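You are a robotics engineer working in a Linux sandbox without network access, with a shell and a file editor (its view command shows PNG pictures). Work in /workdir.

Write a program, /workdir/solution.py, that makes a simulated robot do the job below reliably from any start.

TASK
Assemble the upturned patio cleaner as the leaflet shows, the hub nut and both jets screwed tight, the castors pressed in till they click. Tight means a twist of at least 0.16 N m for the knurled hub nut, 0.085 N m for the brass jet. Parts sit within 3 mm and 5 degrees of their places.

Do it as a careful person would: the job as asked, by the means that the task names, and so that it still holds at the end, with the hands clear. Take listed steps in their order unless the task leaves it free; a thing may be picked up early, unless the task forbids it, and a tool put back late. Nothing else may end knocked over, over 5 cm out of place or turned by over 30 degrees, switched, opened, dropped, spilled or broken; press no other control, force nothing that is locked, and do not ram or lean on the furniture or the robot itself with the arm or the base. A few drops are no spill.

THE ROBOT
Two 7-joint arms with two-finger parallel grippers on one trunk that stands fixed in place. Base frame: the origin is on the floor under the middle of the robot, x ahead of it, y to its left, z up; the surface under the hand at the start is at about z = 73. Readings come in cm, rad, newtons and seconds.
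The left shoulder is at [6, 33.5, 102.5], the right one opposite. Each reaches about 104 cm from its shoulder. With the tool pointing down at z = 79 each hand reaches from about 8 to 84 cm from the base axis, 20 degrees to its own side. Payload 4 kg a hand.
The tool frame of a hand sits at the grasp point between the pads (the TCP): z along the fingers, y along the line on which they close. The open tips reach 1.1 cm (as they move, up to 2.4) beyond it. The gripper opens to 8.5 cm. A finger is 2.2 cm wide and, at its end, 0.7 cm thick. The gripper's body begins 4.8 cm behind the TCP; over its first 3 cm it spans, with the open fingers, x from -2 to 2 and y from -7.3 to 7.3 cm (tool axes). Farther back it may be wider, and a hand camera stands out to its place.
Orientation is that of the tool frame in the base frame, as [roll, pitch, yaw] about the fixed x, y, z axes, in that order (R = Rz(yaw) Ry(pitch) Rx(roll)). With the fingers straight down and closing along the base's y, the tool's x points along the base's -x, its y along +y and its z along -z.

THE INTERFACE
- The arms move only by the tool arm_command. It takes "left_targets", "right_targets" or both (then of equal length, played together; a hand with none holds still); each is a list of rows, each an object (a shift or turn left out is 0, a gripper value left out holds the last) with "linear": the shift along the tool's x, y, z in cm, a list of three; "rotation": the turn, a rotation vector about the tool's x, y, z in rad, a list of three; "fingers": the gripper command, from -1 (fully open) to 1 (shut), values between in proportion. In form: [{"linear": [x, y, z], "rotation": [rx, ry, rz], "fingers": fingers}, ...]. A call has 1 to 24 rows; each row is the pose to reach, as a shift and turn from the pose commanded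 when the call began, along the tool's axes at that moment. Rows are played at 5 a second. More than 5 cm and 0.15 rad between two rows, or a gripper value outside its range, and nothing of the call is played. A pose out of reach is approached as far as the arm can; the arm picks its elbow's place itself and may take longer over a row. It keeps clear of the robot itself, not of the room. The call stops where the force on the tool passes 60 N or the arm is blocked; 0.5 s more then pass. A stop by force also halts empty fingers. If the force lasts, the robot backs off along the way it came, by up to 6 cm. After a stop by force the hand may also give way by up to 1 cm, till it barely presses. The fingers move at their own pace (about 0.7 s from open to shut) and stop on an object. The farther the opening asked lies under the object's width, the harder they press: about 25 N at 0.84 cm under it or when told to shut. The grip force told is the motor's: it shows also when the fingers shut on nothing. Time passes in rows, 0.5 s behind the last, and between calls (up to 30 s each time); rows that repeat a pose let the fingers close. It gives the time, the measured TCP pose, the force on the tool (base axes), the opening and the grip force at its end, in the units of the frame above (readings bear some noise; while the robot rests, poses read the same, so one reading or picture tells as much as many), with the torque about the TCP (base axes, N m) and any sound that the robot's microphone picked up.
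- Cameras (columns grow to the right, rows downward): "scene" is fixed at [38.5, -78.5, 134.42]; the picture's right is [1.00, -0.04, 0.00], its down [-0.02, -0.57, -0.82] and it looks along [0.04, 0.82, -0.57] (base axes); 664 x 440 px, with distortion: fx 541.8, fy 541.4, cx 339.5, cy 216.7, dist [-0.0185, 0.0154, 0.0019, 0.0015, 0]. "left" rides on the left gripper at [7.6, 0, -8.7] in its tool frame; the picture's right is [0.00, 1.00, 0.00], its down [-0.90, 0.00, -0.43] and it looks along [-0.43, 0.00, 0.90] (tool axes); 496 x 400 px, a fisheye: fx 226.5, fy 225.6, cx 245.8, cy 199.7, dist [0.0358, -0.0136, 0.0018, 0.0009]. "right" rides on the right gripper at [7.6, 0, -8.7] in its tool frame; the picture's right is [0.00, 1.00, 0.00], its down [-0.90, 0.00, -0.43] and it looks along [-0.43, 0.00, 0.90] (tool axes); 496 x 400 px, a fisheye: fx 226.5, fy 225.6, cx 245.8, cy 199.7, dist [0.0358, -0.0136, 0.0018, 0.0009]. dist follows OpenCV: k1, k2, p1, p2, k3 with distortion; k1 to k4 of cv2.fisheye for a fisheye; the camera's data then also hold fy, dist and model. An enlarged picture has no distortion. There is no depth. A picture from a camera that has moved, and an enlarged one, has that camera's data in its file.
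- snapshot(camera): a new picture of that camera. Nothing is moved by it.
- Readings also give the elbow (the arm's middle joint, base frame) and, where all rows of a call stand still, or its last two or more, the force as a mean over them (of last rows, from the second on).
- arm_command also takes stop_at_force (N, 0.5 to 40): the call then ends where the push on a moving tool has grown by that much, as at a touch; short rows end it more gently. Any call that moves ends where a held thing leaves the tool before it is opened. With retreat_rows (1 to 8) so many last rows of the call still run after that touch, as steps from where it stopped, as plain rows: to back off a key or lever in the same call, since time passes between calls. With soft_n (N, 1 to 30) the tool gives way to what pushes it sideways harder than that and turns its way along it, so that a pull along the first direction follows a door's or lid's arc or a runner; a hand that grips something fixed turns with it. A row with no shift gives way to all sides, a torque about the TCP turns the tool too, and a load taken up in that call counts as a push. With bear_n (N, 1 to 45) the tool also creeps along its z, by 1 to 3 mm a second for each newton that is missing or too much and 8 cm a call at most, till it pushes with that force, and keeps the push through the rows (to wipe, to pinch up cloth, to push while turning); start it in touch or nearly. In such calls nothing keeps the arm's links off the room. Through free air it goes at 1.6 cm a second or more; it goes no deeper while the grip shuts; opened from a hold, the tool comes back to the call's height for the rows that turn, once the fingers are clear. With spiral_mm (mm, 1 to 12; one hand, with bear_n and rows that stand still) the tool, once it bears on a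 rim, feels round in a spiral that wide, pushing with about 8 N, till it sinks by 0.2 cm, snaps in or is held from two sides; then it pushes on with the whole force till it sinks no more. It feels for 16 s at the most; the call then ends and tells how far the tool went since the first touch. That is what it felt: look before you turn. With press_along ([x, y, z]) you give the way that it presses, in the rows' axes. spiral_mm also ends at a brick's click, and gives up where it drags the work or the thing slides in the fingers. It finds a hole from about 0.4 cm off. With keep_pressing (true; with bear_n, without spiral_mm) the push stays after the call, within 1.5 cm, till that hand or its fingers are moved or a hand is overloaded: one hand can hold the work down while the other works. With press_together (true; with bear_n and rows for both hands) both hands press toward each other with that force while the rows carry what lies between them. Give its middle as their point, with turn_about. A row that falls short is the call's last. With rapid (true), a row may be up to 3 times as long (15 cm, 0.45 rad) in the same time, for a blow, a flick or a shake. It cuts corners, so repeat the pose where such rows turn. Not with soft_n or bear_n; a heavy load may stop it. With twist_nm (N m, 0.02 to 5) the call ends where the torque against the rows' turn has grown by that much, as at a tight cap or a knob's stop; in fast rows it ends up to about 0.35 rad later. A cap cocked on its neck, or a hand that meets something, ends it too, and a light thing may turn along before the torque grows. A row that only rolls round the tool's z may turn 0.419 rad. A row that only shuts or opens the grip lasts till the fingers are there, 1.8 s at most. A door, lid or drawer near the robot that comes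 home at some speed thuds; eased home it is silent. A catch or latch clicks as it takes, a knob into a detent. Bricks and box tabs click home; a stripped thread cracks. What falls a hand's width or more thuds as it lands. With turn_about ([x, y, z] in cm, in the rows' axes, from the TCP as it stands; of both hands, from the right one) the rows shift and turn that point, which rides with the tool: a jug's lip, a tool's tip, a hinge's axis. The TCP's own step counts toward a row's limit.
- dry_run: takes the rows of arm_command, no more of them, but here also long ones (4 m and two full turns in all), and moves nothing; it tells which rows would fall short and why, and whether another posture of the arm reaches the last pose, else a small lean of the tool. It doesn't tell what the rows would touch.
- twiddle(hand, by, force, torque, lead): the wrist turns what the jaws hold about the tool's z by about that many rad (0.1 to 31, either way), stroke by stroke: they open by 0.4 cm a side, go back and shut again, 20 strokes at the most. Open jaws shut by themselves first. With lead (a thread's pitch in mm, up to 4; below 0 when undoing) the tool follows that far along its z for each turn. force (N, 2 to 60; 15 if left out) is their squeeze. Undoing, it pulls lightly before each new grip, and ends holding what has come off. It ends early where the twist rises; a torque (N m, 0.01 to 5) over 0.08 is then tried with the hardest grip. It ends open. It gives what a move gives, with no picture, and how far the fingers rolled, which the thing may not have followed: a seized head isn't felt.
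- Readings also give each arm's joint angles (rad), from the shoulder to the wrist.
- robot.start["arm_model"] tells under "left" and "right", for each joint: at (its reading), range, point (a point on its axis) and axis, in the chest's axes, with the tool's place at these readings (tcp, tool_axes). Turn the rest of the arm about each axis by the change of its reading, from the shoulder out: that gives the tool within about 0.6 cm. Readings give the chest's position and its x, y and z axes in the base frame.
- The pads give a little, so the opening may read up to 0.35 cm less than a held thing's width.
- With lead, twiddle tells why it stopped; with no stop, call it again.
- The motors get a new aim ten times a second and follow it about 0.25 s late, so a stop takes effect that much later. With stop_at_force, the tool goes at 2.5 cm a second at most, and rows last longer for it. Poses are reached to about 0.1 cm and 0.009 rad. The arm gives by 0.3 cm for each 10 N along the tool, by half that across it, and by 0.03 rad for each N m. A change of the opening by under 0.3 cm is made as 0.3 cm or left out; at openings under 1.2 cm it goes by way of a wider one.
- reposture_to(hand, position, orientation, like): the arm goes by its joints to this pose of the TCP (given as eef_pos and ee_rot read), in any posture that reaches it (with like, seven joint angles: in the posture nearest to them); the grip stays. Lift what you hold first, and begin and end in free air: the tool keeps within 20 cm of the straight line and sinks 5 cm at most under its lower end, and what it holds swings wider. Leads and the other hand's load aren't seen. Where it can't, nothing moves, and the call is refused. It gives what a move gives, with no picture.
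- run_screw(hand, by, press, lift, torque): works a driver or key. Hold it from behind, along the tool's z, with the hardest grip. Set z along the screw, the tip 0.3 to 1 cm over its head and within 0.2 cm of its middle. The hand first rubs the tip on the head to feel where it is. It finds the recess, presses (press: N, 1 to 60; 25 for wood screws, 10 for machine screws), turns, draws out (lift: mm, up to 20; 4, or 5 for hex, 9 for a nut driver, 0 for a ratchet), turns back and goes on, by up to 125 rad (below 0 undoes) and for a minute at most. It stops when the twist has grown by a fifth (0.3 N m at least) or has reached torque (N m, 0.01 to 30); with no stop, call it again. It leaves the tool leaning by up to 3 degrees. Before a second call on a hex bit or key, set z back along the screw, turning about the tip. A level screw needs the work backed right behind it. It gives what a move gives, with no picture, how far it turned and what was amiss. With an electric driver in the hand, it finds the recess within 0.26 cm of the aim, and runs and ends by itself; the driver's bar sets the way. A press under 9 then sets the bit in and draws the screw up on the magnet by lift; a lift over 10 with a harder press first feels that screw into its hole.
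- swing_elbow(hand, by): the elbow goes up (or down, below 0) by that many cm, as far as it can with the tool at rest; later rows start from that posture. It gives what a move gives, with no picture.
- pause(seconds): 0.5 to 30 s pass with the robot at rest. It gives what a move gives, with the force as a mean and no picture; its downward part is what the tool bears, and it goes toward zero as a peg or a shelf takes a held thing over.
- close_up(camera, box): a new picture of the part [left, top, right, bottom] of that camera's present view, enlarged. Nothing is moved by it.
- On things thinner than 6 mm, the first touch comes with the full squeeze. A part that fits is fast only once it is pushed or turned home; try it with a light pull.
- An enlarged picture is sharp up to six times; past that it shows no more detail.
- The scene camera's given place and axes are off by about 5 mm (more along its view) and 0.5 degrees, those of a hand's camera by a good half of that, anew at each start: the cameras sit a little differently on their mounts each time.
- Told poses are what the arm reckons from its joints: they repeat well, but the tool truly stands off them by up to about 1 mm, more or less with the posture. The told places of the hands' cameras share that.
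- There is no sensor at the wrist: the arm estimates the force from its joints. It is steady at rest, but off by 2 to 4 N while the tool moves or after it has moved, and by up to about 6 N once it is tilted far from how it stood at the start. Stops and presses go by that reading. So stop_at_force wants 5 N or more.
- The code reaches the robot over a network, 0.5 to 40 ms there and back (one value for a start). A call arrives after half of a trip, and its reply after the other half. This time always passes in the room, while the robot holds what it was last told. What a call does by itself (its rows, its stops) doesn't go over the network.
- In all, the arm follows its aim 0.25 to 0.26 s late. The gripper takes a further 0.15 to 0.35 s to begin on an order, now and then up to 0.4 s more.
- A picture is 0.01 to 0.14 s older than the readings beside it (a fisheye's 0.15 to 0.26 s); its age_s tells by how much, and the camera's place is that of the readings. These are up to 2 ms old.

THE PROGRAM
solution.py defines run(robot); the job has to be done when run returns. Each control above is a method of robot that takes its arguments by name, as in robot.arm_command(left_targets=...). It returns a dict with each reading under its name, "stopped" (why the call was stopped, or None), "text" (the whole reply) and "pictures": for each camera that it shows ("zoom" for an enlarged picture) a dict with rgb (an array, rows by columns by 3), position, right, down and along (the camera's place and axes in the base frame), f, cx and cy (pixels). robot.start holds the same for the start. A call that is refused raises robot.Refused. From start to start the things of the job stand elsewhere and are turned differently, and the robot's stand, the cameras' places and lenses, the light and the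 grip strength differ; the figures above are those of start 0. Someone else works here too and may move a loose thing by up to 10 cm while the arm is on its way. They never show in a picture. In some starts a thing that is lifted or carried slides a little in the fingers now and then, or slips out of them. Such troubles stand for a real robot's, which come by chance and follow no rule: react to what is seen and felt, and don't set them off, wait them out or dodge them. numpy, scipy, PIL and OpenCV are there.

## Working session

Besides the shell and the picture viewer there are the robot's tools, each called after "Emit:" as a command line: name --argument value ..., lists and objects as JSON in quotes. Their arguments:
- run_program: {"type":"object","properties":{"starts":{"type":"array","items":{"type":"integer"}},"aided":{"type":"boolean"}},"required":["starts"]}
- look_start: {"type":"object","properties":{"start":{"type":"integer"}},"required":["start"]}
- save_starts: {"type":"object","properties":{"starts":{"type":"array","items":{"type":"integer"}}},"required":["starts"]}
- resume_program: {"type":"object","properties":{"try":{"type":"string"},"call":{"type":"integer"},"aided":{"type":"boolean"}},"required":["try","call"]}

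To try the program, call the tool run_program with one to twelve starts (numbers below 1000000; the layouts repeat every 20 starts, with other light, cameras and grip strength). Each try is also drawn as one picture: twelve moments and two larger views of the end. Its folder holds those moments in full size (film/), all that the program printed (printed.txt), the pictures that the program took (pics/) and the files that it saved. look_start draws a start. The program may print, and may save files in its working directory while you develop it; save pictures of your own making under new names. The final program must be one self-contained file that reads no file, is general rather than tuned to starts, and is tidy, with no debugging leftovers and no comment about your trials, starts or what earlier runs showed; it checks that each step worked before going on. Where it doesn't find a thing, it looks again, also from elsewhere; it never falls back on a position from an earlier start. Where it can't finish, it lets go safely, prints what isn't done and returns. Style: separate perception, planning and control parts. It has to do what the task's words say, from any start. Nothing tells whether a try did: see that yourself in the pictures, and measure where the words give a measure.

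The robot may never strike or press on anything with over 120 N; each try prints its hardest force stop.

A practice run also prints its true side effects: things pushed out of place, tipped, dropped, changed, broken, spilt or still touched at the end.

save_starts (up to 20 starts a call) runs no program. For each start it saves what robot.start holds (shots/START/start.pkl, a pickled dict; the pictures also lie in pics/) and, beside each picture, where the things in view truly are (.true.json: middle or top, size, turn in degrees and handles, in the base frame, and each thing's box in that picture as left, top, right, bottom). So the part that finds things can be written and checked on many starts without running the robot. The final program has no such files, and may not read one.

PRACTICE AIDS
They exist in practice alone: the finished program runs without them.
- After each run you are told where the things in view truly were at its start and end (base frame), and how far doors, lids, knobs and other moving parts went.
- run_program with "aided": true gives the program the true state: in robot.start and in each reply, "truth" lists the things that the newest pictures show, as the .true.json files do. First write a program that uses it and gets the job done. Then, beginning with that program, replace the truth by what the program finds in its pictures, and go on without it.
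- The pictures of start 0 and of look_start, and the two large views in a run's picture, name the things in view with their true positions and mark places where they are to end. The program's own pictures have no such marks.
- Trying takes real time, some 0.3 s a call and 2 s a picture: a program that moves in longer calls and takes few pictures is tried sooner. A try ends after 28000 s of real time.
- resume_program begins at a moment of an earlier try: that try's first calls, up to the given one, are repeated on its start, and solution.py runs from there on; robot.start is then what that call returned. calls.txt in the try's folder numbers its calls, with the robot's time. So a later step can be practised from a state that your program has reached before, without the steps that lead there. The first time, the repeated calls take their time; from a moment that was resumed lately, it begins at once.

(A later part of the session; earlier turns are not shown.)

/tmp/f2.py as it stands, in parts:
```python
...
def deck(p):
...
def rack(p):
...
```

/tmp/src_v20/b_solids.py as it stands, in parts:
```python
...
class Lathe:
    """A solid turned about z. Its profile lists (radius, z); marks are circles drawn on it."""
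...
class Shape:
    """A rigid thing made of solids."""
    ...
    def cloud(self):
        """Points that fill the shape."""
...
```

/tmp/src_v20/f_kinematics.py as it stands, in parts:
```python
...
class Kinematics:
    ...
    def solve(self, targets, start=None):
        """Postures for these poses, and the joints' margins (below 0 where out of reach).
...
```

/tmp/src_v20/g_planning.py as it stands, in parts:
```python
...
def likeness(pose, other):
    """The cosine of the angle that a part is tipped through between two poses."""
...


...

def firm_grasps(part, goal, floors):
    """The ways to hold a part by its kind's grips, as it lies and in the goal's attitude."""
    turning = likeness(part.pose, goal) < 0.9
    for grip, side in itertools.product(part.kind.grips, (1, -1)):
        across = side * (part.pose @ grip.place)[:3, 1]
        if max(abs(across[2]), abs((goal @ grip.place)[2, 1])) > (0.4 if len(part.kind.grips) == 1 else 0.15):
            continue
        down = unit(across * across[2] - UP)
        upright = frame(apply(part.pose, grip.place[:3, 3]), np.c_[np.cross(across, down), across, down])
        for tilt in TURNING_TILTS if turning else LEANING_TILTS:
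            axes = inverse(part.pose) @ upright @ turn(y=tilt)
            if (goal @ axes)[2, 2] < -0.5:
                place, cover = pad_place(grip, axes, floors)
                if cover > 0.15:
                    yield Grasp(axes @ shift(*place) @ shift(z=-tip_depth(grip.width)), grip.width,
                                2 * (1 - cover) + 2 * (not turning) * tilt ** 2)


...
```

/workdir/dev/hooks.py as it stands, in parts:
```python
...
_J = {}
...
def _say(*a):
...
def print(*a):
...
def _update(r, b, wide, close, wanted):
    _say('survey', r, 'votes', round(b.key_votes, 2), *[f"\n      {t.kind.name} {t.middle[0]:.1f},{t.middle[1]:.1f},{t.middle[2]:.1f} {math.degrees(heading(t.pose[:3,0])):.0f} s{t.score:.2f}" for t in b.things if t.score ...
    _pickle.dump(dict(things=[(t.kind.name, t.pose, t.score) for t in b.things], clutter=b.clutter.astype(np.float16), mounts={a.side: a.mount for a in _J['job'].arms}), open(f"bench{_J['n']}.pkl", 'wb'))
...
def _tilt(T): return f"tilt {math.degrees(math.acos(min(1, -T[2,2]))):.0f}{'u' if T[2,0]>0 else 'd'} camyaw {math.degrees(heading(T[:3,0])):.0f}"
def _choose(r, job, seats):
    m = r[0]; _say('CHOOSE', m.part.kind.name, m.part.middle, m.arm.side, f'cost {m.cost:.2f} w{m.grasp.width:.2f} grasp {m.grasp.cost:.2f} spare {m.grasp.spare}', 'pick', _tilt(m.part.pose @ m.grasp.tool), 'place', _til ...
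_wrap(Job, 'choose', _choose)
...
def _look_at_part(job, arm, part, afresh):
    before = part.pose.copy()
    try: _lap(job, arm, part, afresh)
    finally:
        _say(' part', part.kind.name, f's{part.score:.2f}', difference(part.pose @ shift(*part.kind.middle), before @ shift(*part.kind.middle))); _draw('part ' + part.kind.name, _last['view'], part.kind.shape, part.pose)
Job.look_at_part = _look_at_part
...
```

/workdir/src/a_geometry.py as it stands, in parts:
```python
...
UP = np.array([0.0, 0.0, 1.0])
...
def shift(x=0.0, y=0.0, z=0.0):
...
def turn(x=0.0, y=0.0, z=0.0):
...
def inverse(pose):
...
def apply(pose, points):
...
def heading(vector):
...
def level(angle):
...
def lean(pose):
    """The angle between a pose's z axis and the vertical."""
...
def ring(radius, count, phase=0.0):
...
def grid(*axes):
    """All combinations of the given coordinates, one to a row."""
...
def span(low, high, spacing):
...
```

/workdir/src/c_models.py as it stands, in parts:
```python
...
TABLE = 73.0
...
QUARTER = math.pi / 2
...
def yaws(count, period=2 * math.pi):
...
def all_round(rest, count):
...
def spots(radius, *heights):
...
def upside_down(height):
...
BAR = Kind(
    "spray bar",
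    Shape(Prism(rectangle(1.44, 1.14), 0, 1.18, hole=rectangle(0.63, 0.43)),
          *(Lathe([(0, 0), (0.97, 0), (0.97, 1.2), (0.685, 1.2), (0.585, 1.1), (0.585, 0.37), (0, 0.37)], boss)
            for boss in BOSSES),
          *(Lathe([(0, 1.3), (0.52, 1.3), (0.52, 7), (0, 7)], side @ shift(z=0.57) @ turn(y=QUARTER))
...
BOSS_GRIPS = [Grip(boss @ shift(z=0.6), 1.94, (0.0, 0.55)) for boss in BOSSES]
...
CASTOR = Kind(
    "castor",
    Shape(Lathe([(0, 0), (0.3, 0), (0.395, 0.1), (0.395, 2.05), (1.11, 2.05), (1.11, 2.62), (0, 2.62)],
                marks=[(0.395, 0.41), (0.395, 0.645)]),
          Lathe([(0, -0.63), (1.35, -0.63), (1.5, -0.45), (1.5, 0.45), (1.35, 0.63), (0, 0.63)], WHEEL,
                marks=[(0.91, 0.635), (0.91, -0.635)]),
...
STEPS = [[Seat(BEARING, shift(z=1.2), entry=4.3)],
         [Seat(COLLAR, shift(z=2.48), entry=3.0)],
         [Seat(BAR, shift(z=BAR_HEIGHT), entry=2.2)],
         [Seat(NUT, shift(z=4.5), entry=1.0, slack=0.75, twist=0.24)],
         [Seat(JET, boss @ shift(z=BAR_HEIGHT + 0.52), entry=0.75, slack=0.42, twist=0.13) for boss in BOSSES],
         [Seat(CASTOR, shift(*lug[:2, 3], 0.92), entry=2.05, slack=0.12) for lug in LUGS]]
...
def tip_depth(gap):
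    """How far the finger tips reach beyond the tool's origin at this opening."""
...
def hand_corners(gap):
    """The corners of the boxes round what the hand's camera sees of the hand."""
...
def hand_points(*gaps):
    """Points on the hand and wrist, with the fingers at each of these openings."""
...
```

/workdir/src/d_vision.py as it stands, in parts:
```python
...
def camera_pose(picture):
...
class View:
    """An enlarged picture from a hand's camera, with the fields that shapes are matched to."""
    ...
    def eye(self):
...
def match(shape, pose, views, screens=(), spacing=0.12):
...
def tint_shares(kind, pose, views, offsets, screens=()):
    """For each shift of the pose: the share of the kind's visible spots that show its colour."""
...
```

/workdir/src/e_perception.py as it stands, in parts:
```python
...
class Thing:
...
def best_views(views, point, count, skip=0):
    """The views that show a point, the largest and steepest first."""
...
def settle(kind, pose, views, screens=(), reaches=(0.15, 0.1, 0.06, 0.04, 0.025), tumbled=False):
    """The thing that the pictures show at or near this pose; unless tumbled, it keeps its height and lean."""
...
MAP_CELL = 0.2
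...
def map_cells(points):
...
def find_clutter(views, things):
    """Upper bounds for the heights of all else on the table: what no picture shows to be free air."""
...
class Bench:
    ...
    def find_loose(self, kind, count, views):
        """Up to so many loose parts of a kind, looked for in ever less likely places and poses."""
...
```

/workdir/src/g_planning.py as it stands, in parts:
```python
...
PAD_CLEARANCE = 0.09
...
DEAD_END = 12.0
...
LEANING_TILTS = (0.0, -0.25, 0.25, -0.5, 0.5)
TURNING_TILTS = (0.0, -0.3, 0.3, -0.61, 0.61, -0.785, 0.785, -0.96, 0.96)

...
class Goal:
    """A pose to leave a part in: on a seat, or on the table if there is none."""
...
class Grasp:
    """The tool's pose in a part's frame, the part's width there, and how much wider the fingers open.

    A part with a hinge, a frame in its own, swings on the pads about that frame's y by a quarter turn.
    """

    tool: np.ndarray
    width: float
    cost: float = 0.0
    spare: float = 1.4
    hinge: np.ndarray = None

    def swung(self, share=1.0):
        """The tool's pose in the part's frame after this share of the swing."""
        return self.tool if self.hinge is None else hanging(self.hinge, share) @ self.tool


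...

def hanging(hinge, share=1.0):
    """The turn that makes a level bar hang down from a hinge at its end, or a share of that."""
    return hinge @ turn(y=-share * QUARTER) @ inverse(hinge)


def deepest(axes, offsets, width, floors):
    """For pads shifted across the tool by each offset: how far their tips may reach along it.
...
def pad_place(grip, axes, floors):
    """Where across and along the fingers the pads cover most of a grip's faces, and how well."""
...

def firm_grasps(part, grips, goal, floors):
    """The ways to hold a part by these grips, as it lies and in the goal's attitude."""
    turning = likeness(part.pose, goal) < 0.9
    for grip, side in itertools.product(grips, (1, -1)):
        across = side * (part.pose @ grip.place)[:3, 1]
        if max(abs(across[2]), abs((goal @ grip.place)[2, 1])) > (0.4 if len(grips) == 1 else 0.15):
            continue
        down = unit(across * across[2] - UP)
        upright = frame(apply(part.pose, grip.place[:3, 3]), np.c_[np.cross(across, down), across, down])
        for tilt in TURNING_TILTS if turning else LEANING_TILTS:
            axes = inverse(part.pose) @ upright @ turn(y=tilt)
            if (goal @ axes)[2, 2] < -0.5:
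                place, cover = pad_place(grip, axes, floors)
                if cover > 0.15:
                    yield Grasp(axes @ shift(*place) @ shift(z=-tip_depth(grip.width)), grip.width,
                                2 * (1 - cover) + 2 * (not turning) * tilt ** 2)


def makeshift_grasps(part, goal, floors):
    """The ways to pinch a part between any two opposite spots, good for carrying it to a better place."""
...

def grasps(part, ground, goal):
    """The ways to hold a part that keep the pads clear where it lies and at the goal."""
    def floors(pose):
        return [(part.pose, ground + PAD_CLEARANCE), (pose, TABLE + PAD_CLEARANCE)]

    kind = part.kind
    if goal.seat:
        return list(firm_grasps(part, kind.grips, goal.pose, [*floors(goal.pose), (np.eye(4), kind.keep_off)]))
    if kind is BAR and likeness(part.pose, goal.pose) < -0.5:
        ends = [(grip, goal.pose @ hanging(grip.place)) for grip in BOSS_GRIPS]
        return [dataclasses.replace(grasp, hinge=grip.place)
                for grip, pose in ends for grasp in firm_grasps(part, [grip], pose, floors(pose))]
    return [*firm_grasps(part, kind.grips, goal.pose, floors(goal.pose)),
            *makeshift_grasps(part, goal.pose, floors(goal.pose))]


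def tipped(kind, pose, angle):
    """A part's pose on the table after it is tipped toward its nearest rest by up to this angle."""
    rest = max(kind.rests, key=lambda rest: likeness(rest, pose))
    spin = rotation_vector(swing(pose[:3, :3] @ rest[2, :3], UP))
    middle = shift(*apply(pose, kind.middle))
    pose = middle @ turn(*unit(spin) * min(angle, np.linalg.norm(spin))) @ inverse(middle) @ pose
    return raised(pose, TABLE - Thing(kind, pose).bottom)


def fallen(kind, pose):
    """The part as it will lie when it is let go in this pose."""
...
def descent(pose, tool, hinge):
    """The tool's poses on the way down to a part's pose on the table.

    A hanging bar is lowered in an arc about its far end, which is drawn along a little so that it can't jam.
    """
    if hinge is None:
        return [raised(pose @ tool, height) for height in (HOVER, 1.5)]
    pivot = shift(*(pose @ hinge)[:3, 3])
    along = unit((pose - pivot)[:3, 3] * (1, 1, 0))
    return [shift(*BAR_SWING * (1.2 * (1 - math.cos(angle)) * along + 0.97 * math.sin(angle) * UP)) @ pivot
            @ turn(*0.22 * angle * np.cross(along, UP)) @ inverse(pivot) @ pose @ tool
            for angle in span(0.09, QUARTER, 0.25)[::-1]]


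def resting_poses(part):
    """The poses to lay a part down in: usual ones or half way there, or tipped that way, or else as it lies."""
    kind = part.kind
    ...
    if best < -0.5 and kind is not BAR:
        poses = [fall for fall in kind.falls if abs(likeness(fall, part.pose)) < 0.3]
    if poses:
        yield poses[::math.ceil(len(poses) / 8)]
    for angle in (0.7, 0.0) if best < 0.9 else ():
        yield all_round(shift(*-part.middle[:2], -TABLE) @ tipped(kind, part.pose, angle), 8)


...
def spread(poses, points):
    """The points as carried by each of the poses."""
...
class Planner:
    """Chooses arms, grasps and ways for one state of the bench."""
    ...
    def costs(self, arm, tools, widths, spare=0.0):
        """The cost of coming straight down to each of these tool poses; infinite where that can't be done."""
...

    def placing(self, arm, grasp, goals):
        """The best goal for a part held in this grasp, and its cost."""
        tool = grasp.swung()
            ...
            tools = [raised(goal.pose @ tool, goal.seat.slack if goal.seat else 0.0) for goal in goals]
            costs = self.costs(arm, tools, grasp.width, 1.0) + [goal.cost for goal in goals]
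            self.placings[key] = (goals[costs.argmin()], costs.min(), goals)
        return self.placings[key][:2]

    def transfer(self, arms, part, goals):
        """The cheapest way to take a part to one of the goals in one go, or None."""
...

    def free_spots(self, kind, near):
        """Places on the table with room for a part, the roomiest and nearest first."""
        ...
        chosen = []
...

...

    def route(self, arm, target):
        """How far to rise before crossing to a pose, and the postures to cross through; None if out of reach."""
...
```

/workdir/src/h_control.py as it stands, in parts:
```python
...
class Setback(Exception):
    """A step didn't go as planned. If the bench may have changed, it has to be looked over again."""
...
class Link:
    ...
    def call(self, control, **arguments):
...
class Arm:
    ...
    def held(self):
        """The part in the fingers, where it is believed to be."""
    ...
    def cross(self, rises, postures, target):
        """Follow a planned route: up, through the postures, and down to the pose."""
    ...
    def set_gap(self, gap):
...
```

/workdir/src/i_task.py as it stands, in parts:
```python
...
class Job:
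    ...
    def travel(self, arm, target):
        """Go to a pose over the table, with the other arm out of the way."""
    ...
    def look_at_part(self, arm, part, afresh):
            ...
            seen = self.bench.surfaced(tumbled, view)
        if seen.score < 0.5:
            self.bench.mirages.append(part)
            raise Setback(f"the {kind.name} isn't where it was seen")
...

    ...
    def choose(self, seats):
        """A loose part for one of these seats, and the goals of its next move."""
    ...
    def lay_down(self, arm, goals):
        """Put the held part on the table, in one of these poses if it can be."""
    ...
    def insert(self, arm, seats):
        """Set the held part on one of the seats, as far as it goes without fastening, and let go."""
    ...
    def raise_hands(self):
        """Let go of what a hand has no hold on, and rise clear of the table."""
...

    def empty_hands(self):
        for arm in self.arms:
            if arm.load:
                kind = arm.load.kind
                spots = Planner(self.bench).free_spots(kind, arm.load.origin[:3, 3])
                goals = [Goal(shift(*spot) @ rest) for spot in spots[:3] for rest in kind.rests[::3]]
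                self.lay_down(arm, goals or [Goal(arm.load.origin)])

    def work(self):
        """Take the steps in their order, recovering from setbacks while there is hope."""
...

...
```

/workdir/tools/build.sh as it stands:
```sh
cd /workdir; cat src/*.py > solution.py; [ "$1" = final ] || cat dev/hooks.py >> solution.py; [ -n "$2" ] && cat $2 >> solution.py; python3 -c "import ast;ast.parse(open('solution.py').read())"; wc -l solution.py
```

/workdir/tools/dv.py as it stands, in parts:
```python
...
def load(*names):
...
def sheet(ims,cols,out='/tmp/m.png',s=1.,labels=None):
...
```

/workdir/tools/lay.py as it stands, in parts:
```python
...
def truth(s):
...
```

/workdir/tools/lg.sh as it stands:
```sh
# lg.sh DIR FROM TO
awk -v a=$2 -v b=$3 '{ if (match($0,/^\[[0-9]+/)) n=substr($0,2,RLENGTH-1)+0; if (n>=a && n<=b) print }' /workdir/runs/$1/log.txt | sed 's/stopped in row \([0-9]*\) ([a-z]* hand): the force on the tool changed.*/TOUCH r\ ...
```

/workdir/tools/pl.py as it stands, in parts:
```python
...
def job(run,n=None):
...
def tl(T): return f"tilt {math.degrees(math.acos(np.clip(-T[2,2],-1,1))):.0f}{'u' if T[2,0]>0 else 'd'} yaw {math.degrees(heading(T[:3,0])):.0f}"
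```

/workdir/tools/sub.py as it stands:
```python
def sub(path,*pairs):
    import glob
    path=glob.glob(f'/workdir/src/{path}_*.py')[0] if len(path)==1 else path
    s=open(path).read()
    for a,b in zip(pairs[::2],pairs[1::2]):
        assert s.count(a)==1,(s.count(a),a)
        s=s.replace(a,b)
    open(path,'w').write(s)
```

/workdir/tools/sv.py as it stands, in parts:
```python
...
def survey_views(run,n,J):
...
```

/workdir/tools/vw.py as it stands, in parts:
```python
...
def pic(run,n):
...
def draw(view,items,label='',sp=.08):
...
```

```bash
cd /workdir; sleep 30; cat /tmp/o1; sh tools/lg.sh 020_start25 65 65 | grep -v seat; python3 - <<'E'
import sys; sys.path.insert(0,'tools')
from lay import *
for t in truth(5):
    if t['name']=='castor': print(t['centre'],t['yaw'],t['tilt'])
E
grep -n "castor" runs/020_start25/log.txt | cut -c1-150 | sed -n 1,60p | grep -v stance
```

```text
[65] survey True votes 0.08 
 deck 47.9,8.5,75.8 90 s0.78 
 castor rack 46.9,-8.0,74.1 -0 s0.84 
 ball bearing 63.3,8.0,73.6 11 s0.81 
 blue collar 66.7,31.2,73.4 0 s0.81 
 spray bar 36.7,31.2,73.6 135 s0.73 
 hub nut 30.8,16.1,73.7 0 s0.82 
 brass jet 54.6,-14.8,73.8 -122 s0.66 
 brass jet 40.4,-15.9,73.8 -20 s0.60 
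 castor 29.7,1.7,73.9 -165 s0.75 
 castor 29.6,-8.8,73.9 -170 s0.72 
 castor 63.3,-8.4,73.9 -70 s0.67
[29.7, 1.6, 74.0] 16.0 92
[29.7, -8.9, 74.0] 10.0 92
[63.5, -8.4, 74.0] 111.0 92
[39.5, -6.1, 76.2] -112.0 9
8:      castor rack 46.9,-8.0,74.1 -0 s0.84 
15:      castor 29.7,1.7,73.9 -165 s0.75 
16:      castor 29.6,-8.8,73.9 -170 s0.72 
17:      castor 63.3,-8.4,73.9 -70 s0.67
102:      castor rack 46.9,-8.0,74.1 -0 s0.84 
104:      castor 29.7,1.7,73.9 -164 s0.79 
105:      castor 29.6,-8.8,73.9 -171 s0.78 
106:      castor 63.3,-8.4,73.9 -70 s0.70 
107:      castor 39.5,-6.0,76.0 68 s0.65
118:      castor rack 46.9,-8.0,74.1 -0 s0.84 
121:      castor 29.7,-8.8,73.9 -170 s0.78 
122:      castor 63.4,-8.5,73.9 -69 s0.72 
123:      castor 29.7,1.5,73.9 -165 s0.71 
124:      castor 39.5,-6.2,76.0 67 s0.63
183:[543 1122s c156] CHOOSE castor [39.47 -6.21 75.98] right cost 0.44 w3.00 grasp 0.00 spare 1.4 pick tilt 9u camyaw 157 place tilt 4u camyaw 125 [58
184:[547 1130s c157]  part castor s0.68 [ 0.09 -0.13 -0.01  0.    0.    0.01]
185:[551 1137s c157]  part castor s0.74 [-0.02  0.05  0.04  0.01  0.   -0.  ]
191:[568 1157s c159]    TRUE castor [58.1 -1.1 77. ] -129.0 tilt 0
196:[583 1178s c161]    TRUE castor [58.6 -1.2 77. ] -84.0 tilt 1
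205:[603 1201s c163] *** Fitted: castor
206:[603 1201s c164] CHOOSE castor [29.67  1.54 73.95] right cost 2.55 w3.00 grasp 0.78 spare 1.4 pick tilt 55u camyaw 97 place tilt 38d camyaw 156 [3
207:[610 1215s c164]  part castor s0.85 [-0.   -0.05  0.05 -0.01 -0.    0.  ]
208:[614 1222s c165]  part castor s0.84 [0.02 0.04 0.01 0.   0.   0.  ]
216:[634 1256s c167]    TRUE castor [38.3 -2.8 77. ] -159.0 tilt 0
221:[649 1274s c169]    TRUE castor [38.6 -3.1 77. ] -122.0 tilt 1
222:[651 1277s c169]    TRUE castor [39.  -3.2 77. ] -80.0 tilt 0
235:[684 1313s c173] *** Fitted: castor
236:[684 1313s c174] CHOOSE castor [29.66 -8.8  73.94] right cost 2.96 w3.00 grasp 0.74 spare 1.4 pick tilt 55u camyaw 93 place tilt 38d camyaw 156 [3
237:[689 1324s c174]  part castor s0.87 [ 0.01 -0.19  0.06 -0.03  0.01  0.  ]
238:[693 1331s c174]  part castor s0.84 [ 0.03  0.04 -0.01 -0.    0.    0.  ]
244:[714 1361s c177]    TRUE castor [37.2 17.7 77. ] 65.0 tilt 0
249:[728 1380s c178]    TRUE castor [37.4 17.1 77.1] -9.0 tilt 1
250:[729 1383s c178]    TRUE castor [36.8 16.5 77.1] -84.0 tilt 1
259:[749 1407s c181] *** Fitted: castor
260:[749 1407s c183] CHOOSE castor [63.36 -8.45 73.94] right cost 3.15 w3.00 grasp 0.46 spare 1.4 pick tilt 5d camyaw 21 place tilt 5u camyaw 140 [ 65
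261:[754 1420s c184]  part castor s0.79 [ 0.02 -0.01 -0.07 -0.   -0.03  0.  ]
262:[758 1427s c185]  part castor s0.69 [ 0.01 -0.05 -0.   -0.01  0.   -0.  ]
264:[767 1447s c185]    TRUE castor [ 59.1 -26.9  74. ] 172.0 tilt 92
265:[768 1448s c185] CHOOSE castor [ 59.   -27.    73.93] left cost 2.01 w3.00 grasp 0.71 spare 1.4 pick tilt 55u camyaw -107 place tilt 37d camyaw 81
266:[775 1459s c186]  part castor s0.85 [ 0.13  0.09 -0.   -0.01 -0.02  0.03]
267:[779 1466s c186]  part castor s0.85 [-0.   -0.    0.01 -0.    0.   -0.  ]
268:[784 1473s c187]    TRUE castor [ 54.5 -19.5  74.8] 108.0 tilt 79
270:[784 1473s c187] *** Setback: the castor left the fingers
```

```bash
sleep 60; cat /tmp/o1; ps aux | grep sv.py | head -3
```

```text
020_start20:276 8 129s deck 0.71 bar 0.45 nut 0.77 jet 0.60 jet 0.55 castor 0.74 castor 0.74 castor 0.71 castor 0.69 LOST []
016_start3:204 8 52s deck 0.66 bar 0.59 nut 0.90 jet 0.64 jet 0.56 castor 0.71 castor 0.69 castor 0.67 castor 0.64 LOST []
agent     5664  0.0  0.0   4320  2660 ?        S    02:53   0:00 grep sv.py
```

```bash
cd /workdir; cat > /tmp/b1.py <<'E'
import sys; sys.path.insert(0,'/workdir/tools')
from vw import *
from sv import survey_views
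run='020_start20'
J=job(run,276); b=J.bench; wide,close=survey_views(run,276,J)
bar=[p for p in b.loose if p.kind is BAR][0]
screens=[t.screen for t in b.things if t not in b.loose]
ims=[]
for v in best_views(wide,bar.middle,3):
    for name,pose in (('up',bar.pose),('flip',bar.pose@upside_down(1.2))):
        t=settle(BAR,pose,[v],screens); print(name,t.score,t.evidence,match(BAR.shape,t.pose,[v],screens,.3),tint_shares(BAR,t.pose,[v],np.zeros((1,3)),screens))
    ims.append(draw(v,[(BAR.shape,t.pose)],'flip',.3))
j=pic(run,283); arm=J.arms[0]; tool=camera_pose(j)@inverse(arm.camera); v=View(j,arm.mount,[apply(tool,c) for c in hand_corners(8.5)])
for name,pose in (('up',bar.pose),('flip',bar.pose@upside_down(1.2))):
    t=settle(BAR,pose,[v],screens); print(name,t.score,t.evidence,match(BAR.shape,t.pose,[v],screens,.3),tint_shares(BAR,t.pose,[v],np.zeros((1,3)),screens))
ims=[ims[0],draw(v,[(BAR.shape,t.pose)],'flip',.3)]
sheet(ims,2)
E
python3 /tmp/b1.py
```

```text
up 0.3707188447599631 1.8354339666444923 0.3707188447599631 [1.]
flip 0.0 0.0 0.47945620795358723 [0.]
up 0.4489742440320102 8.041416675801909 0.44897424403201014 [1.]
flip 0.0 0.0 0.5459501977973099 [0.]
up 0.46061226355650214 6.8794779605419665 0.46061226355650214 [1.]
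flip 0.0 0.0 0.5142150058986024 [0.]
up 0.46245955189820837 8.565254510534382 0.4624595518982084 [1.]
flip 0.0 0.0 0.5909266323002581 [0.]
```

View /tmp/m.png

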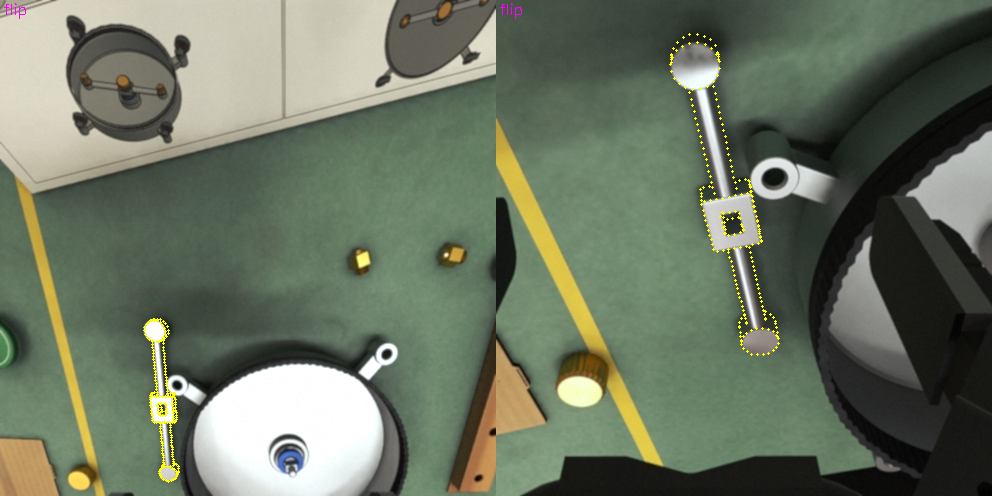

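```bash
cd /workdir; python3 - <<'E'
import sys; sys.path.insert(0,'tools')
from sub import sub
sub('c','''    "bare", np.array([(x, 0, 1.2) for x in (-8.6, -7, -4, -1, 1, 4, 7, 8.6)]), rests=yaws(60, math.pi),
''','''    "bare", np.r_[grid((-8.6, -7, -4, -1, 1, 4, 7, 8.6), [0.0], (-0.01, 1.2)), grid((-1, 0, 1), (-1.15, 1.15), [0.6])],
    rests=yaws(60, math.pi),
''','''"blue", spots(1.08, 0.79), rests''','''"blue", np.r_[spots(1.08, -0.01, 0.79), spots(1.41, 0.4)],
    rests''','''"gleam", spots(0.5, 1.48), rests=[np.eye(4)], falls=''','''"gleam", np.r_[spots(0.5, 1.48), spots(0.9, -0.01), spots(1.39, 0.7)[::2]],
    rests=[np.eye(4)], falls=''','''                   np.c_[ring(0.3, 4), np.full(4, 1.96)]],''','''                   grid((-0.2, 0.2), (-0.2, 0.2), (-0.01, 1.96))],''',
'''    Shape(Lathe([(0.75, 0), (1.6, 0), (1.6, 1.18), (1.52, 1.26), (0.83, 1.26), (0.75, 1.18)],
                marks=[(1.03, 1.26), (1.33, 1.26)])),
    "red", spots(1.18, 1.27),''','''    Shape(Lathe([(0.75, 0), (1.6, 0), (1.6, 1.18), (1.52, 1.26), (0.83, 1.26), (0.75, 1.18)],
                marks=[(radius, z) for radius in (1.03, 1.33) for z in (0, 1.26)])),
    "red", spots(1.18, -0.01, 1.27),''')
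sub('e','''        for tiles, poses, skip in ((table, usual, 0), (inside, usual, 0), (table + inside, kind.falls, 0),
                                   (table + inside, usual, 1), (table + inside, usual, 2)):
''','''        for tiles, poses, skip in ((table, usual, 0), (inside, usual, 0), (table + inside, kind.falls, 0),
                                   *((table + inside, [*usual, *kind.falls], skip) for skip in (1, 2))):
''')
E
cat > /tmp/b2.py <<'E'
import sys; sys.path.insert(0,'/workdir/tools')
from vw import *
from sv import survey_views
run='020_start20'
J=job(run,276); b=J.bench; wide,close=survey_views(run,276,J)
b.loose=[p for p in b.loose if p.kind is not BAR]
t=time.time(); F=b.find_loose(BAR,1,wide); print(time.time()-t,[(p.middle,p.pose[2,2],p.score,p.evidence) for p in F])
b.loose+=F; b.clutter=find_clutter(wide,b.things)
t=time.time(); m,goals=J.choose(STEPS[2]); print(time.time()-t)
print(m.arm.side,m.cost,m.grasp.cost,tl(m.part.pose@m.grasp.tool),(m.part.pose@m.grasp.tool)[:3,3],tl(m.goal.pose@m.grasp.swung()),m.goal.pose[:3,3],m.goal.cost)
for T in descent(m.goal.pose,m.grasp.swung(),m.grasp.hinge): print(T[:3,3],tl(T),m.arm.kinematics.solve([T])[1])
E
python3 /tmp/b2.py
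```

```text
76.21362638473511 [(array([46.72, 16.84, 73.61]), np.float64(-0.9998982376600943), np.float64(0.5466561450916484), np.float64(12.284598491077439))]Traceback (most recent call last):
  File "/tmp/b2.py", line 9, in <module>
    t=time.time(); m,goals=J.choose(STEPS[2]); print(time.time()-t)
                           ~~~~~~~~^^^^^^^^^^
  File "/workdir/src/i_task.py", line 189, in choose
    raise Setback(f"there is no way to take the {seats[0].kind.name}")
sol.Setback: there is no way to take the spray bar
```

```bash
cd /workdir; cat > /tmp/b2.py <<'E'
import sys; sys.path.insert(0,'/workdir/tools')
from vw import *
from sv import survey_views
run='020_start20'
J=job(run,276); b=J.bench; wide,close=survey_views(run,276,J)
bar=[p for p in b.loose if p.kind is BAR][0]
bar.pose=shift(46.72,16.84,73)@turn(z=0.0)@upside_down(1.2)
b.clutter=find_clutter(wide,b.things)
P=Planner(b,bar,STEPS[2]); print(P.free_spots(BAR,bar.middle))
G=grasps(bar,73,Goal(shift(50,25,73))); print(len(G))
for g in G: print(tl(bar.pose@g.tool),(bar.pose@g.tool)[:3,3],round(g.cost,2),[P.costs(a,[bar.pose@g.tool],g.width,1.4) for a in J.arms],tl(g.swung()))
t=time.time(); m,goals=J.choose(STEPS[2]); print(time.time()-t)
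print(m.arm.side,m.cost,m.grasp.cost,tl(m.part.pose@m.grasp.tool),(m.part.pose@m.grasp.tool)[:3,3],tl(m.goal.pose@m.grasp.swung()),m.goal.pose[:3,3],m.goal.cost)
for T in descent(m.goal.pose,m.grasp.swung(),m.grasp.hinge): print(T[:3,3],tl(T),m.arm.kinematics.solve([T])[1])
E
python3 /tmp/b2.py 2>&1 | tail -30
```

```text
[]
0
Traceback (most recent call last):
  File "/tmp/b2.py", line 12, in <module>
    t=time.time(); m,goals=J.choose(STEPS[2]); print(time.time()-t)
                           ~~~~~~~~^^^^^^^^^^
  File "/workdir/src/i_task.py", line 189, in choose
    raise Setback(f"there is no way to take the {seats[0].kind.name}")
sol.Setback: there is no way to take the spray bar
```

```bash
cd /workdir; python3 - <<'E'
import sys; sys.path.insert(0,'tools')
from sub import sub
s=open('src/g_planning.py').read()
i,j=s.index('    def free_spots('),s.index('    def route(')
s=s[:i]+'''    def free_places(self, kind, poses, near):
        """Rounds of places on the table for a part, one in each of these poses, the roomiest and nearest first."""
        room = cv2.distanceTransform((self.relief.everything == 0).astype(np.uint8), cv2.DIST_L2, 5) * MAP_CELL
        spots = grid(span(26, 64, 1.0), span(-32, 36, 1.0), [TABLE])
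        outline = kind.shape.cloud[::len(kind.shape.cloud) // 150]
        rooms = np.array([room[map_cells(spots[:, None] + apply(pose, outline))].min(1) for pose in poses])
        worths = np.where(rooms > 0.5, np.minimum(rooms, 4.0) - 0.05 * np.linalg.norm(spots - near, axis=1), -np.inf)
        for _ in range(5):
            best = spots[worths.argmax(1)]
            yield [shift(*spot) @ pose for spot, pose, worth in zip(best, poses, worths.max(1)) if worth > -np.inf]
            worths[np.linalg.norm(spots - best[:, None], axis=2) < 10] = -np.inf

    def detour(self, arms, part, goals):
        """The cheapest way to put a part where it can better be taken to the goals from, with its choice of stops."""
        for poses in resting_poses(part):
            stops, move = [], None
            for places in self.free_places(part.kind, poses, part.middle):
                onward = [self.transfer(arms, fallen(part.kind, pose), goals) for pose in places]
                stops = stops + [Goal(pose, cost=move.cost if move else DEAD_END) for pose, move in zip(places, onward)]
                move = self.transfer(arms, part, stops) if stops else None
                if move and move.cost < 8.0:
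                    break
            if move:
                return move, stops
        return None, []

'''+s[j:]
open('src/g_planning.py','w').write(s)
sub('g','''    A part with a hinge, a frame in its own, swings on the pads about that frame's y by a quarter turn.
''','''    A part with a hinge, a frame in its own, swings on the pads about that frame's y till it is the other way up.
''','''        return self.tool if self.hinge is None else hanging(self.hinge, share) @ self.tool
''','''        if self.hinge is None:
            return self.tool
        return self.hinge @ turn(y=share * (HINGE_TILT - math.pi)) @ inverse(self.hinge) @ self.tool
''','''def hanging(hinge, share=1.0):
    """The turn that makes a level bar hang down from a hinge at its end, or a share of that."""
    return hinge @ turn(y=-share * QUARTER) @ inverse(hinge)


''','','''def firm_grasps(part, grips, goal, floors):
    """The ways to hold a part by these grips, as it lies''','''def firm_grasps(part, goal, floors):
    """The ways to hold a part by its kind's grips, as it lies''','''itertools.product(grips, (1, -1))''','''itertools.product(part.kind.grips, (1, -1))''','''if len(grips) == 1''','''if len(part.kind.grips) == 1''',
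'''TURNING_TILTS = (''','''HINGE_TILT = 0.6
TURNING_TILTS = (''',
'''@ turn(*0.22 * angle * np.cross(along, UP))''','''@ turn(*min(angle, 1.3) * np.cross(along, UP))''',
'''        poses = [fall for fall in kind.falls if abs(likeness(fall, part.pose)) < 0.3]
    if poses:
        yield poses[::math.ceil(len(poses) / 8)]
''','''        poses = [fall for fall in kind.falls if abs(likeness(fall, part.pose)) < 0.3]
    if poses:
        yield all_round(poses[0], 1 if len(poses) == 1 else 12 if kind is BAR else 8)
''','''            costs = self.costs(arm, tools, grasp.width, 1.0) + [goal.cost for goal in goals]
''','''            costs = self.costs(arm, tools, grasp.width, 1.0) + [goal.cost for goal in goals]
            if grasp.hinge is not None:
                costs += self.arc_costs(arm, np.array([descent(goal.pose, tool, grasp.hinge) for goal in goals]))
''','''    def placing(self''','''    def arc_costs(self, arm, ways):
        """The cost of following each of these rows of tool poses."""
        joints, margin = None, np.inf
        for poses in ways.swapaxes(0, 1):
            joints, reached = arm.kinematics.solve(poses, joints)
            margin = np.minimum(margin, reached)
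        headroom = np.array([self.relief.headroom(spread(way[:-1], hand_points(2.0))) for way in ways])
        return np.where((margin > 0.15) & (headroom > 0.5), 3 * np.maximum(0.5 - margin, 0), np.inf)

    def placing(self''')
s=open('src/g_planning.py').read()
i,j=s.index('def grasps('),s.index('def tipped(')
s=s[:i]+'''def hinged_grasps(floors):
    """The ways to hold an upturned bar by one boss, with the hand leaning away from the rest of it."""
    for grip, side in itertools.product(BOSS_GRIPS, yaws(2)):
        axes = grip.place @ turn(y=-HINGE_TILT) @ side
        place, cover = pad_place(grip, axes, floors)
        if cover > 0.15:
            yield Grasp(axes @ shift(*place) @ shift(z=-tip_depth(grip.width)), grip.width, 1 - cover, hinge=grip.place)


def grasps(part, ground, goal):
    """The ways to hold a part that keep the pads clear where it lies and at the goal."""
    floors = [(part.pose, ground + PAD_CLEARANCE), (goal.pose, TABLE + PAD_CLEARANCE)]
    if goal.seat:
        return list(firm_grasps(part, goal.pose, [*floors, (np.eye(4), part.kind.keep_off)]))
    if part.kind is BAR and likeness(part.pose, goal.pose) < -0.5:
        return list(hinged_grasps(floors[:1]))
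    return [*firm_grasps(part, goal.pose, floors), *makeshift_grasps(part, goal.pose, floors)]


'''+s[j:]
open('src/g_planning.py','w').write(s)
sub('i','''                spots = Planner(self.bench).free_spots(kind, arm.load.origin[:3, 3])
                goals = [Goal(shift(*spot) @ rest) for spot in spots[:3] for rest in kind.rests[::3]]
                self.lay_down(arm, goals or [Goal(arm.load.origin)])
''','''                rests = [rest for pose in kind.rests[::max(36, len(kind.rests) * (kind is BAR))]
                         for rest in all_round(pose, 12)]
                rounds = Planner(self.bench).free_places(kind, rests, arm.load.origin[:3, 3])
                self.lay_down(arm, [Goal(pose) for places in rounds for pose in places] or [Goal(arm.load.origin)])
''')
E
sed -i 's/; print(P.free_spots(BAR,bar.middle))//' /tmp/b2.py; python3 /tmp/b2.py 2>&1 | tail -30
```

```text
4
tilt 34d yaw -0 [55.04 16.84 75.69] 0.44 [array([1.35]), array([inf])] tilt 0u yaw 180
tilt 34u yaw -180 [55.04 16.84 75.69] 0.44 [array([1.17]), array([inf])] tilt 0d yaw 0
tilt 34d yaw -180 [38.4  16.84 75.69] 0.44 [array([inf]), array([inf])] tilt 0u yaw -0
tilt 34u yaw 0 [38.4  16.84 75.69] 0.44 [array([inf]), array([inf])] tilt 0d yaw 180
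1.3674767017364502
left 3.1367505526627224 0.4421171677581357 tilt 34u yaw -180 [55.04 16.84 75.69] tilt 0d yaw -120 [58. 26. 73.] 1.3403869399617405
[62.99 34.63 89.52] tilt 74d yaw -120 [0.53]
[60.55 30.42 89.03] tilt 74d yaw -120 [0.49]
[58.27 26.47 88.08] tilt 62d yaw -120 [0.63]
[56.34 23.13 86.3 ] tilt 48d yaw -120 [0.8]
[54.88 20.59 83.75] tilt 33d yaw -120 [0.84]
[53.97 19.02 80.58] tilt 19d yaw -120 [0.84]
[53.68 18.51 76.99] tilt 5d yaw -120 [0.86]
```

```bash
cd /workdir; python3 - <<'E'
import sys; sys.path.insert(0,'tools')
from sub import sub
sub('g','''all_round(poses[0], 1 if len(poses) == 1 else 12 if kind is BAR else 8)''','''all_round(poses[0], 12)''',
'''@ tipped(kind, part.pose, angle), 8)''','''@ tipped(kind, part.pose, angle), 12)''')
s=open('src/i_task.py').read()
i,j=s.index('    def empty_hands('),s.index('    def work(')
s=s[:i]+'''    def empty_hands(self):
        for arm in self.arms:
            if arm.load:
                planner, part = Planner(self.bench), Thing(arm.load.kind, arm.load.origin)
                goals = [Goal(pose, cost=2.0 * rank) for rank, poses in enumerate(resting_poses(part))
                         for places in planner.free_places(part.kind, poses, part.middle) for pose in places]
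                self.lay_down(arm, goals or [Goal(part.pose)])

'''+s[j:]
open('src/i_task.py','w').write(s)
E
cat > dev/e3.py <<'E'
def body(job):
    global STEPS
    del STEPS[3:]
    try: job.work()
    finally: job.raise_hands()
E
python3 tools/res.py 020_start20 276 dev/e3.py
```

```text
2416 solution.py
```

Emit:
resume_program --try "020_start20" --call 276 --aided true

```text
start 20: the program ran to its end; ended at 481 s after 120 calls; force stops 0; side effects: none; picture: runs/021_start20/film.png
truly, at the start (base frame, cm): patio cleaner deck middle [41.2, 3.2, 75.9], turned 98.0 degrees; ball bearing middle [60.4, 9.0, 73.6], turned 40.0 degrees; seal collar middle [34.2, 20.8, 73.4], turned 63.0 degrees; spray bar middle [47.0, 21.3, 73.6], turned -2.0 degrees; knurled hub nut middle [38.1, 27.3, 73.7], turned -142.0 degrees; castor middle [30.8, -19.6, 74.0], turned -116.0 degrees; castor middle [62.2, -30.4, 74.0], turned 167.0 degrees; castor middle [59.3, -17.4, 74.1], turned 159.0 degrees; castor middle [42.2, -26.0, 74.0], turned 144.0 degrees; brass jet middle [60.4, -10.6, 73.8], turned 171.0 degrees; brass jet middle [60.0, -2.6, 73.8], turned 112.0 degrees; cup seal middle [49.8, -33.8, 73.4], turned -90.0 degrees; grease tin middle [53.5, 32.3, 73.8], turned -75.0 degrees; cup seal middle [42.9, -34.1, 73.4], turned -90.0 degrees; hollow dowel middle [56.5, -34.0, 73.6], turned -90.0 degrees; cup seal middle [36.8, -33.6, 73.4], turned -90.0 degrees
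truly, at the end (base frame, cm): patio cleaner deck middle [41.2, 3.1, 75.9], turned 98.0 degrees; ball bearing middle [41.2, 3.2, 74.8], turned 164.0 degrees; seal collar middle [41.2, 3.1, 75.9], turned 77.0 degrees; spray bar middle [41.2, 3.1, 76.9], turned 98.0 degrees; knurled hub nut middle [38.1, 27.3, 73.7], turned -142.0 degrees; castor middle [30.8, -19.6, 74.0], turned -116.0 degrees; castor middle [62.2, -30.4, 74.0], turned 167.0 degrees; castor middle [59.3, -17.4, 74.1], turned 159.0 degrees; castor middle [42.2, -26.0, 74.0], turned 144.0 degrees; brass jet middle [60.4, -10.6, 73.8], turned 171.0 degrees; brass jet middle [60.0, -2.6, 73.8], turned 112.0 degrees; alloy pump head middle [36.0, -57.0, 75.5], turned -90.0 degrees; seal retainer middle [36.5, -40.2, 73.5], turned -90.0 degrees; brown mailer right inner wall middle [38.7, 33.7, 73.1], turned to -0.0 degrees (shut 90.0, open 0.0); grease tin middle [53.5, 32.3, 73.8], turned -75.0 degrees; seal retainer middle [43.1, -40.7, 73.5], turned -90.0 degrees
truly, parts that move: brown mailer right inner wall turns from 90 (shut) to 0 (open) degrees: -0 at the start, -0 to -0 on the way, -0 at the end; brown mailer right wall top turns from 90 (shut) to 0 (open) degrees: -0 at the start, -0 to -0 on the way, -0 at the end; brown mailer right outer wall turns from 90 (shut) to 0 (open) degrees: -0 at the start, -0 to -0 on the way, -0 at the end; brown mailer right front ear turns from 90 (shut) to 0 (open) degrees: -0 at the start, -0 to -0 on the way, -0 at the end; brown mailer right lid wing turns from 90 (shut) to 0 (open) degrees: 0 at the start, 0 to 0 on the way, 0 at the end; brown mailer right back ear turns from 90 (shut) to 0 (open) degrees: 0 at the start, 0 to 0 on the way, 0 at the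 end; brown mailer front wall turns from 90 (shut) to 0 (open) degrees: 0 at the start, 0 to 0 on the way, 0 at the end; brown mailer left front ear turns from 90 (shut) to 0 (open) degrees: -0 at the start, -0 to -0 on the way, -0 at the end
[276] Setback: there is no way to take the spray bar
```

```bash
cd /workdir; sh tools/lg.sh 021_start20 0 999 170 | grep -v "^ \|seat s"
```

```text
[276] *** Setback: there is no way to take the spray bar
[277] TRUE patio cleaner deck [41.2 3.1 75.9] 98.0 tilt 0
[277] TRUE ball bearing [41.2 3.2 74.8] 164.0 tilt 180
[277] TRUE seal collar [41.2 3.1 75.9] 77.0 tilt 0
[277] TRUE spray bar [46.6 16.6 73.6] -2.0 tilt 180
[277] TRUE knurled hub nut [38.1 27.3 73.7] -142.0 tilt 0
[277] TRUE castor [ 30.8 -19.6 74. ] -116.0 tilt 92
[277] TRUE castor [ 62.2 -30.4 74. ] 167.0 tilt 92
[277] TRUE castor [ 59.3 -17.4 74.1] 159.0 tilt 95
[277] TRUE castor [ 42.2 -26. 74. ] 144.0 tilt 92
[277] TRUE brass jet [ 60.4 -10.6 73.8] 171.0 tilt 90
[277] TRUE brass jet [60. -2.6 73.8] 112.0 tilt 90
[335] survey True votes 0.38 
[335] CHOOSE spray bar [46.61 16.59 73.6 ] left cost 3.35 w1.94 grasp 0.45 spare 1.4 pick tilt 34d camyaw -2 place tilt 146u camyaw 90 [58. 17. 73.] STOPOVER
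[340] part spray bar s0.57 [ 0.16 0.02 -0.01 0. -0. -0. ]
[344] part spray bar s0.51 [ 0.08 0.02 -0.01 0. 0. 0. ]
[354] TRUE spray bar [57.8 10.4 81. ] 91.0 tilt 61
[355] TRUE spray bar [57.9 12.7 79.7] 91.0 tilt 46
[356] TRUE spray bar [58.7 14.8 78.2] 97.0 tilt 32
[357] TRUE spray bar [59. 16.1 76.2] 98.0 tilt 18
[358] TRUE spray bar [59.1 16.8 74.1] 99.0 tilt 4
[359] TRUE spray bar [59. 16.8 73.6] 99.0 tilt 0
[359] {'sf': 6.0} [57.97, 25.6, 76.03] F [-0.8, -1.0, 2.2] gap 2.0 TOUCH r8
[360] {'sf': 6.0} [57.96, 25.6, 76.03] F [-0.9, -1.2, 2.2] gap 2.0 TOUCH r4
[362] CHOOSE spray bar [58. 17. 73.6] left cost 1.32 w2.28 grasp 1.14 spare 1.4 pick tilt 0d camyaw -90 place tilt 1u camyaw -82 [41.22 3.14 76.22] seat
[367] part spray bar s0.65 [ 1.08 -0.11 -0.01 0. -0. 0.16]
[371] part spray bar s0.68 [ 0.03 -0.03 -0.03 0. 0. 0. ]
[379] held s0.64 [-0.1 -0.02 0.25 0.02 -0.01 -0. ] gap [2.4]
[384] held s0.64 [ 0.04 0.02 0.04 -0.01 0. -0. ] gap [2.4]
[389] {'bear_n': 15.0} [41.3, 3.16, 79.0] F [-4.6, 3.3, 13.0] gap 2.4 
[389] release [ 0.03 0.02 -0.15] F [-4.6, 3.3, 13.0]
[390] TRUE spray bar [41.2 3.1 76.9] 98.0 tilt 0
[394] stance spray bar [-0.03 0.02 -0.09] lean 0.035 yaw -1 s0.80
[394] *** Fitted: spray bar
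```

```bash
cd /workdir; python3 - <<'E'
import sys; sys.path.insert(0,'tools')
from sub import sub
sub('i','''        if seen.score < 0.5:
            self.bench.mirages''','''        if seen.score < 0.45:
            self.bench.mirages''')
sub('dev/hooks.py','''_tilt(m.goal.pose @ m.grasp.tool)''','''_tilt(m.goal.pose @ m.grasp.swung())''',
'''{math.degrees(heading(t.pose[:3,0])):.0f} s{t.score:.2f}" for t in b.things if t.score != 1])''','''{math.degrees(heading(t.pose[:3,0])):.0f} lean {math.degrees(lean(t.pose)):.0f} s{t.score:.2f}" for t in b.things if t.score != 1])''',
'''f's{part.score:.2f}', difference''','''f's{part.score:.2f} lean {math.degrees(lean(part.pose)):.0f}', part.middle, difference''')
E
cat > dev/drop.py <<'E'

_ins = Job.insert
_dropped = []
def _insert(job, arm, seats):
    kind = arm.load.kind
    n = sum(s.kind is kind for s in job.done)
    rng = _J.setdefault('rng', np.random.default_rng(int(abs(job.bench.deck.pose[0, 3]) * 1000)))
    if (kind, n) in _dropped or (kind is CASTOR and n > 1): return _ins(job, arm, seats)
    _dropped.append((kind, n))
    b = job.bench; o = arm.load.origin[:3, 3]; d = b.deck.pose[:3, 3]
    mode = rng.choice(['way', 'way', 'deck', 'rack'])
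    if mode == 'rack' and b.rack: p = apply(b.rack[0].pose, (rng.uniform(-9, 9), rng.uniform(-2, 2), 0))
    elif mode == 'deck': p = d + level(rng.uniform(0, 7)) * rng.uniform(2, 12)
    else: p = o + (d - o) * rng.uniform(0, .7)
    T = arm.pose.copy(); T[:2, 3] = p[:2]
    try: job.travel(arm, T @ turn(y=rng.uniform(-.2, .2), z=rng.uniform(-.3, .3)))
    except Setback: pass
    _say('DROP', kind.name, mode, arm.held.middle)
    arm.set_gap(arm.gap + 2); job.link.call('pause', seconds=3.0)
    raise Setback('dropped on purpose')
Job.insert = _insert
E
sh tools/build.sh dev dev/drop.py
```

```text
2420 solution.py
```

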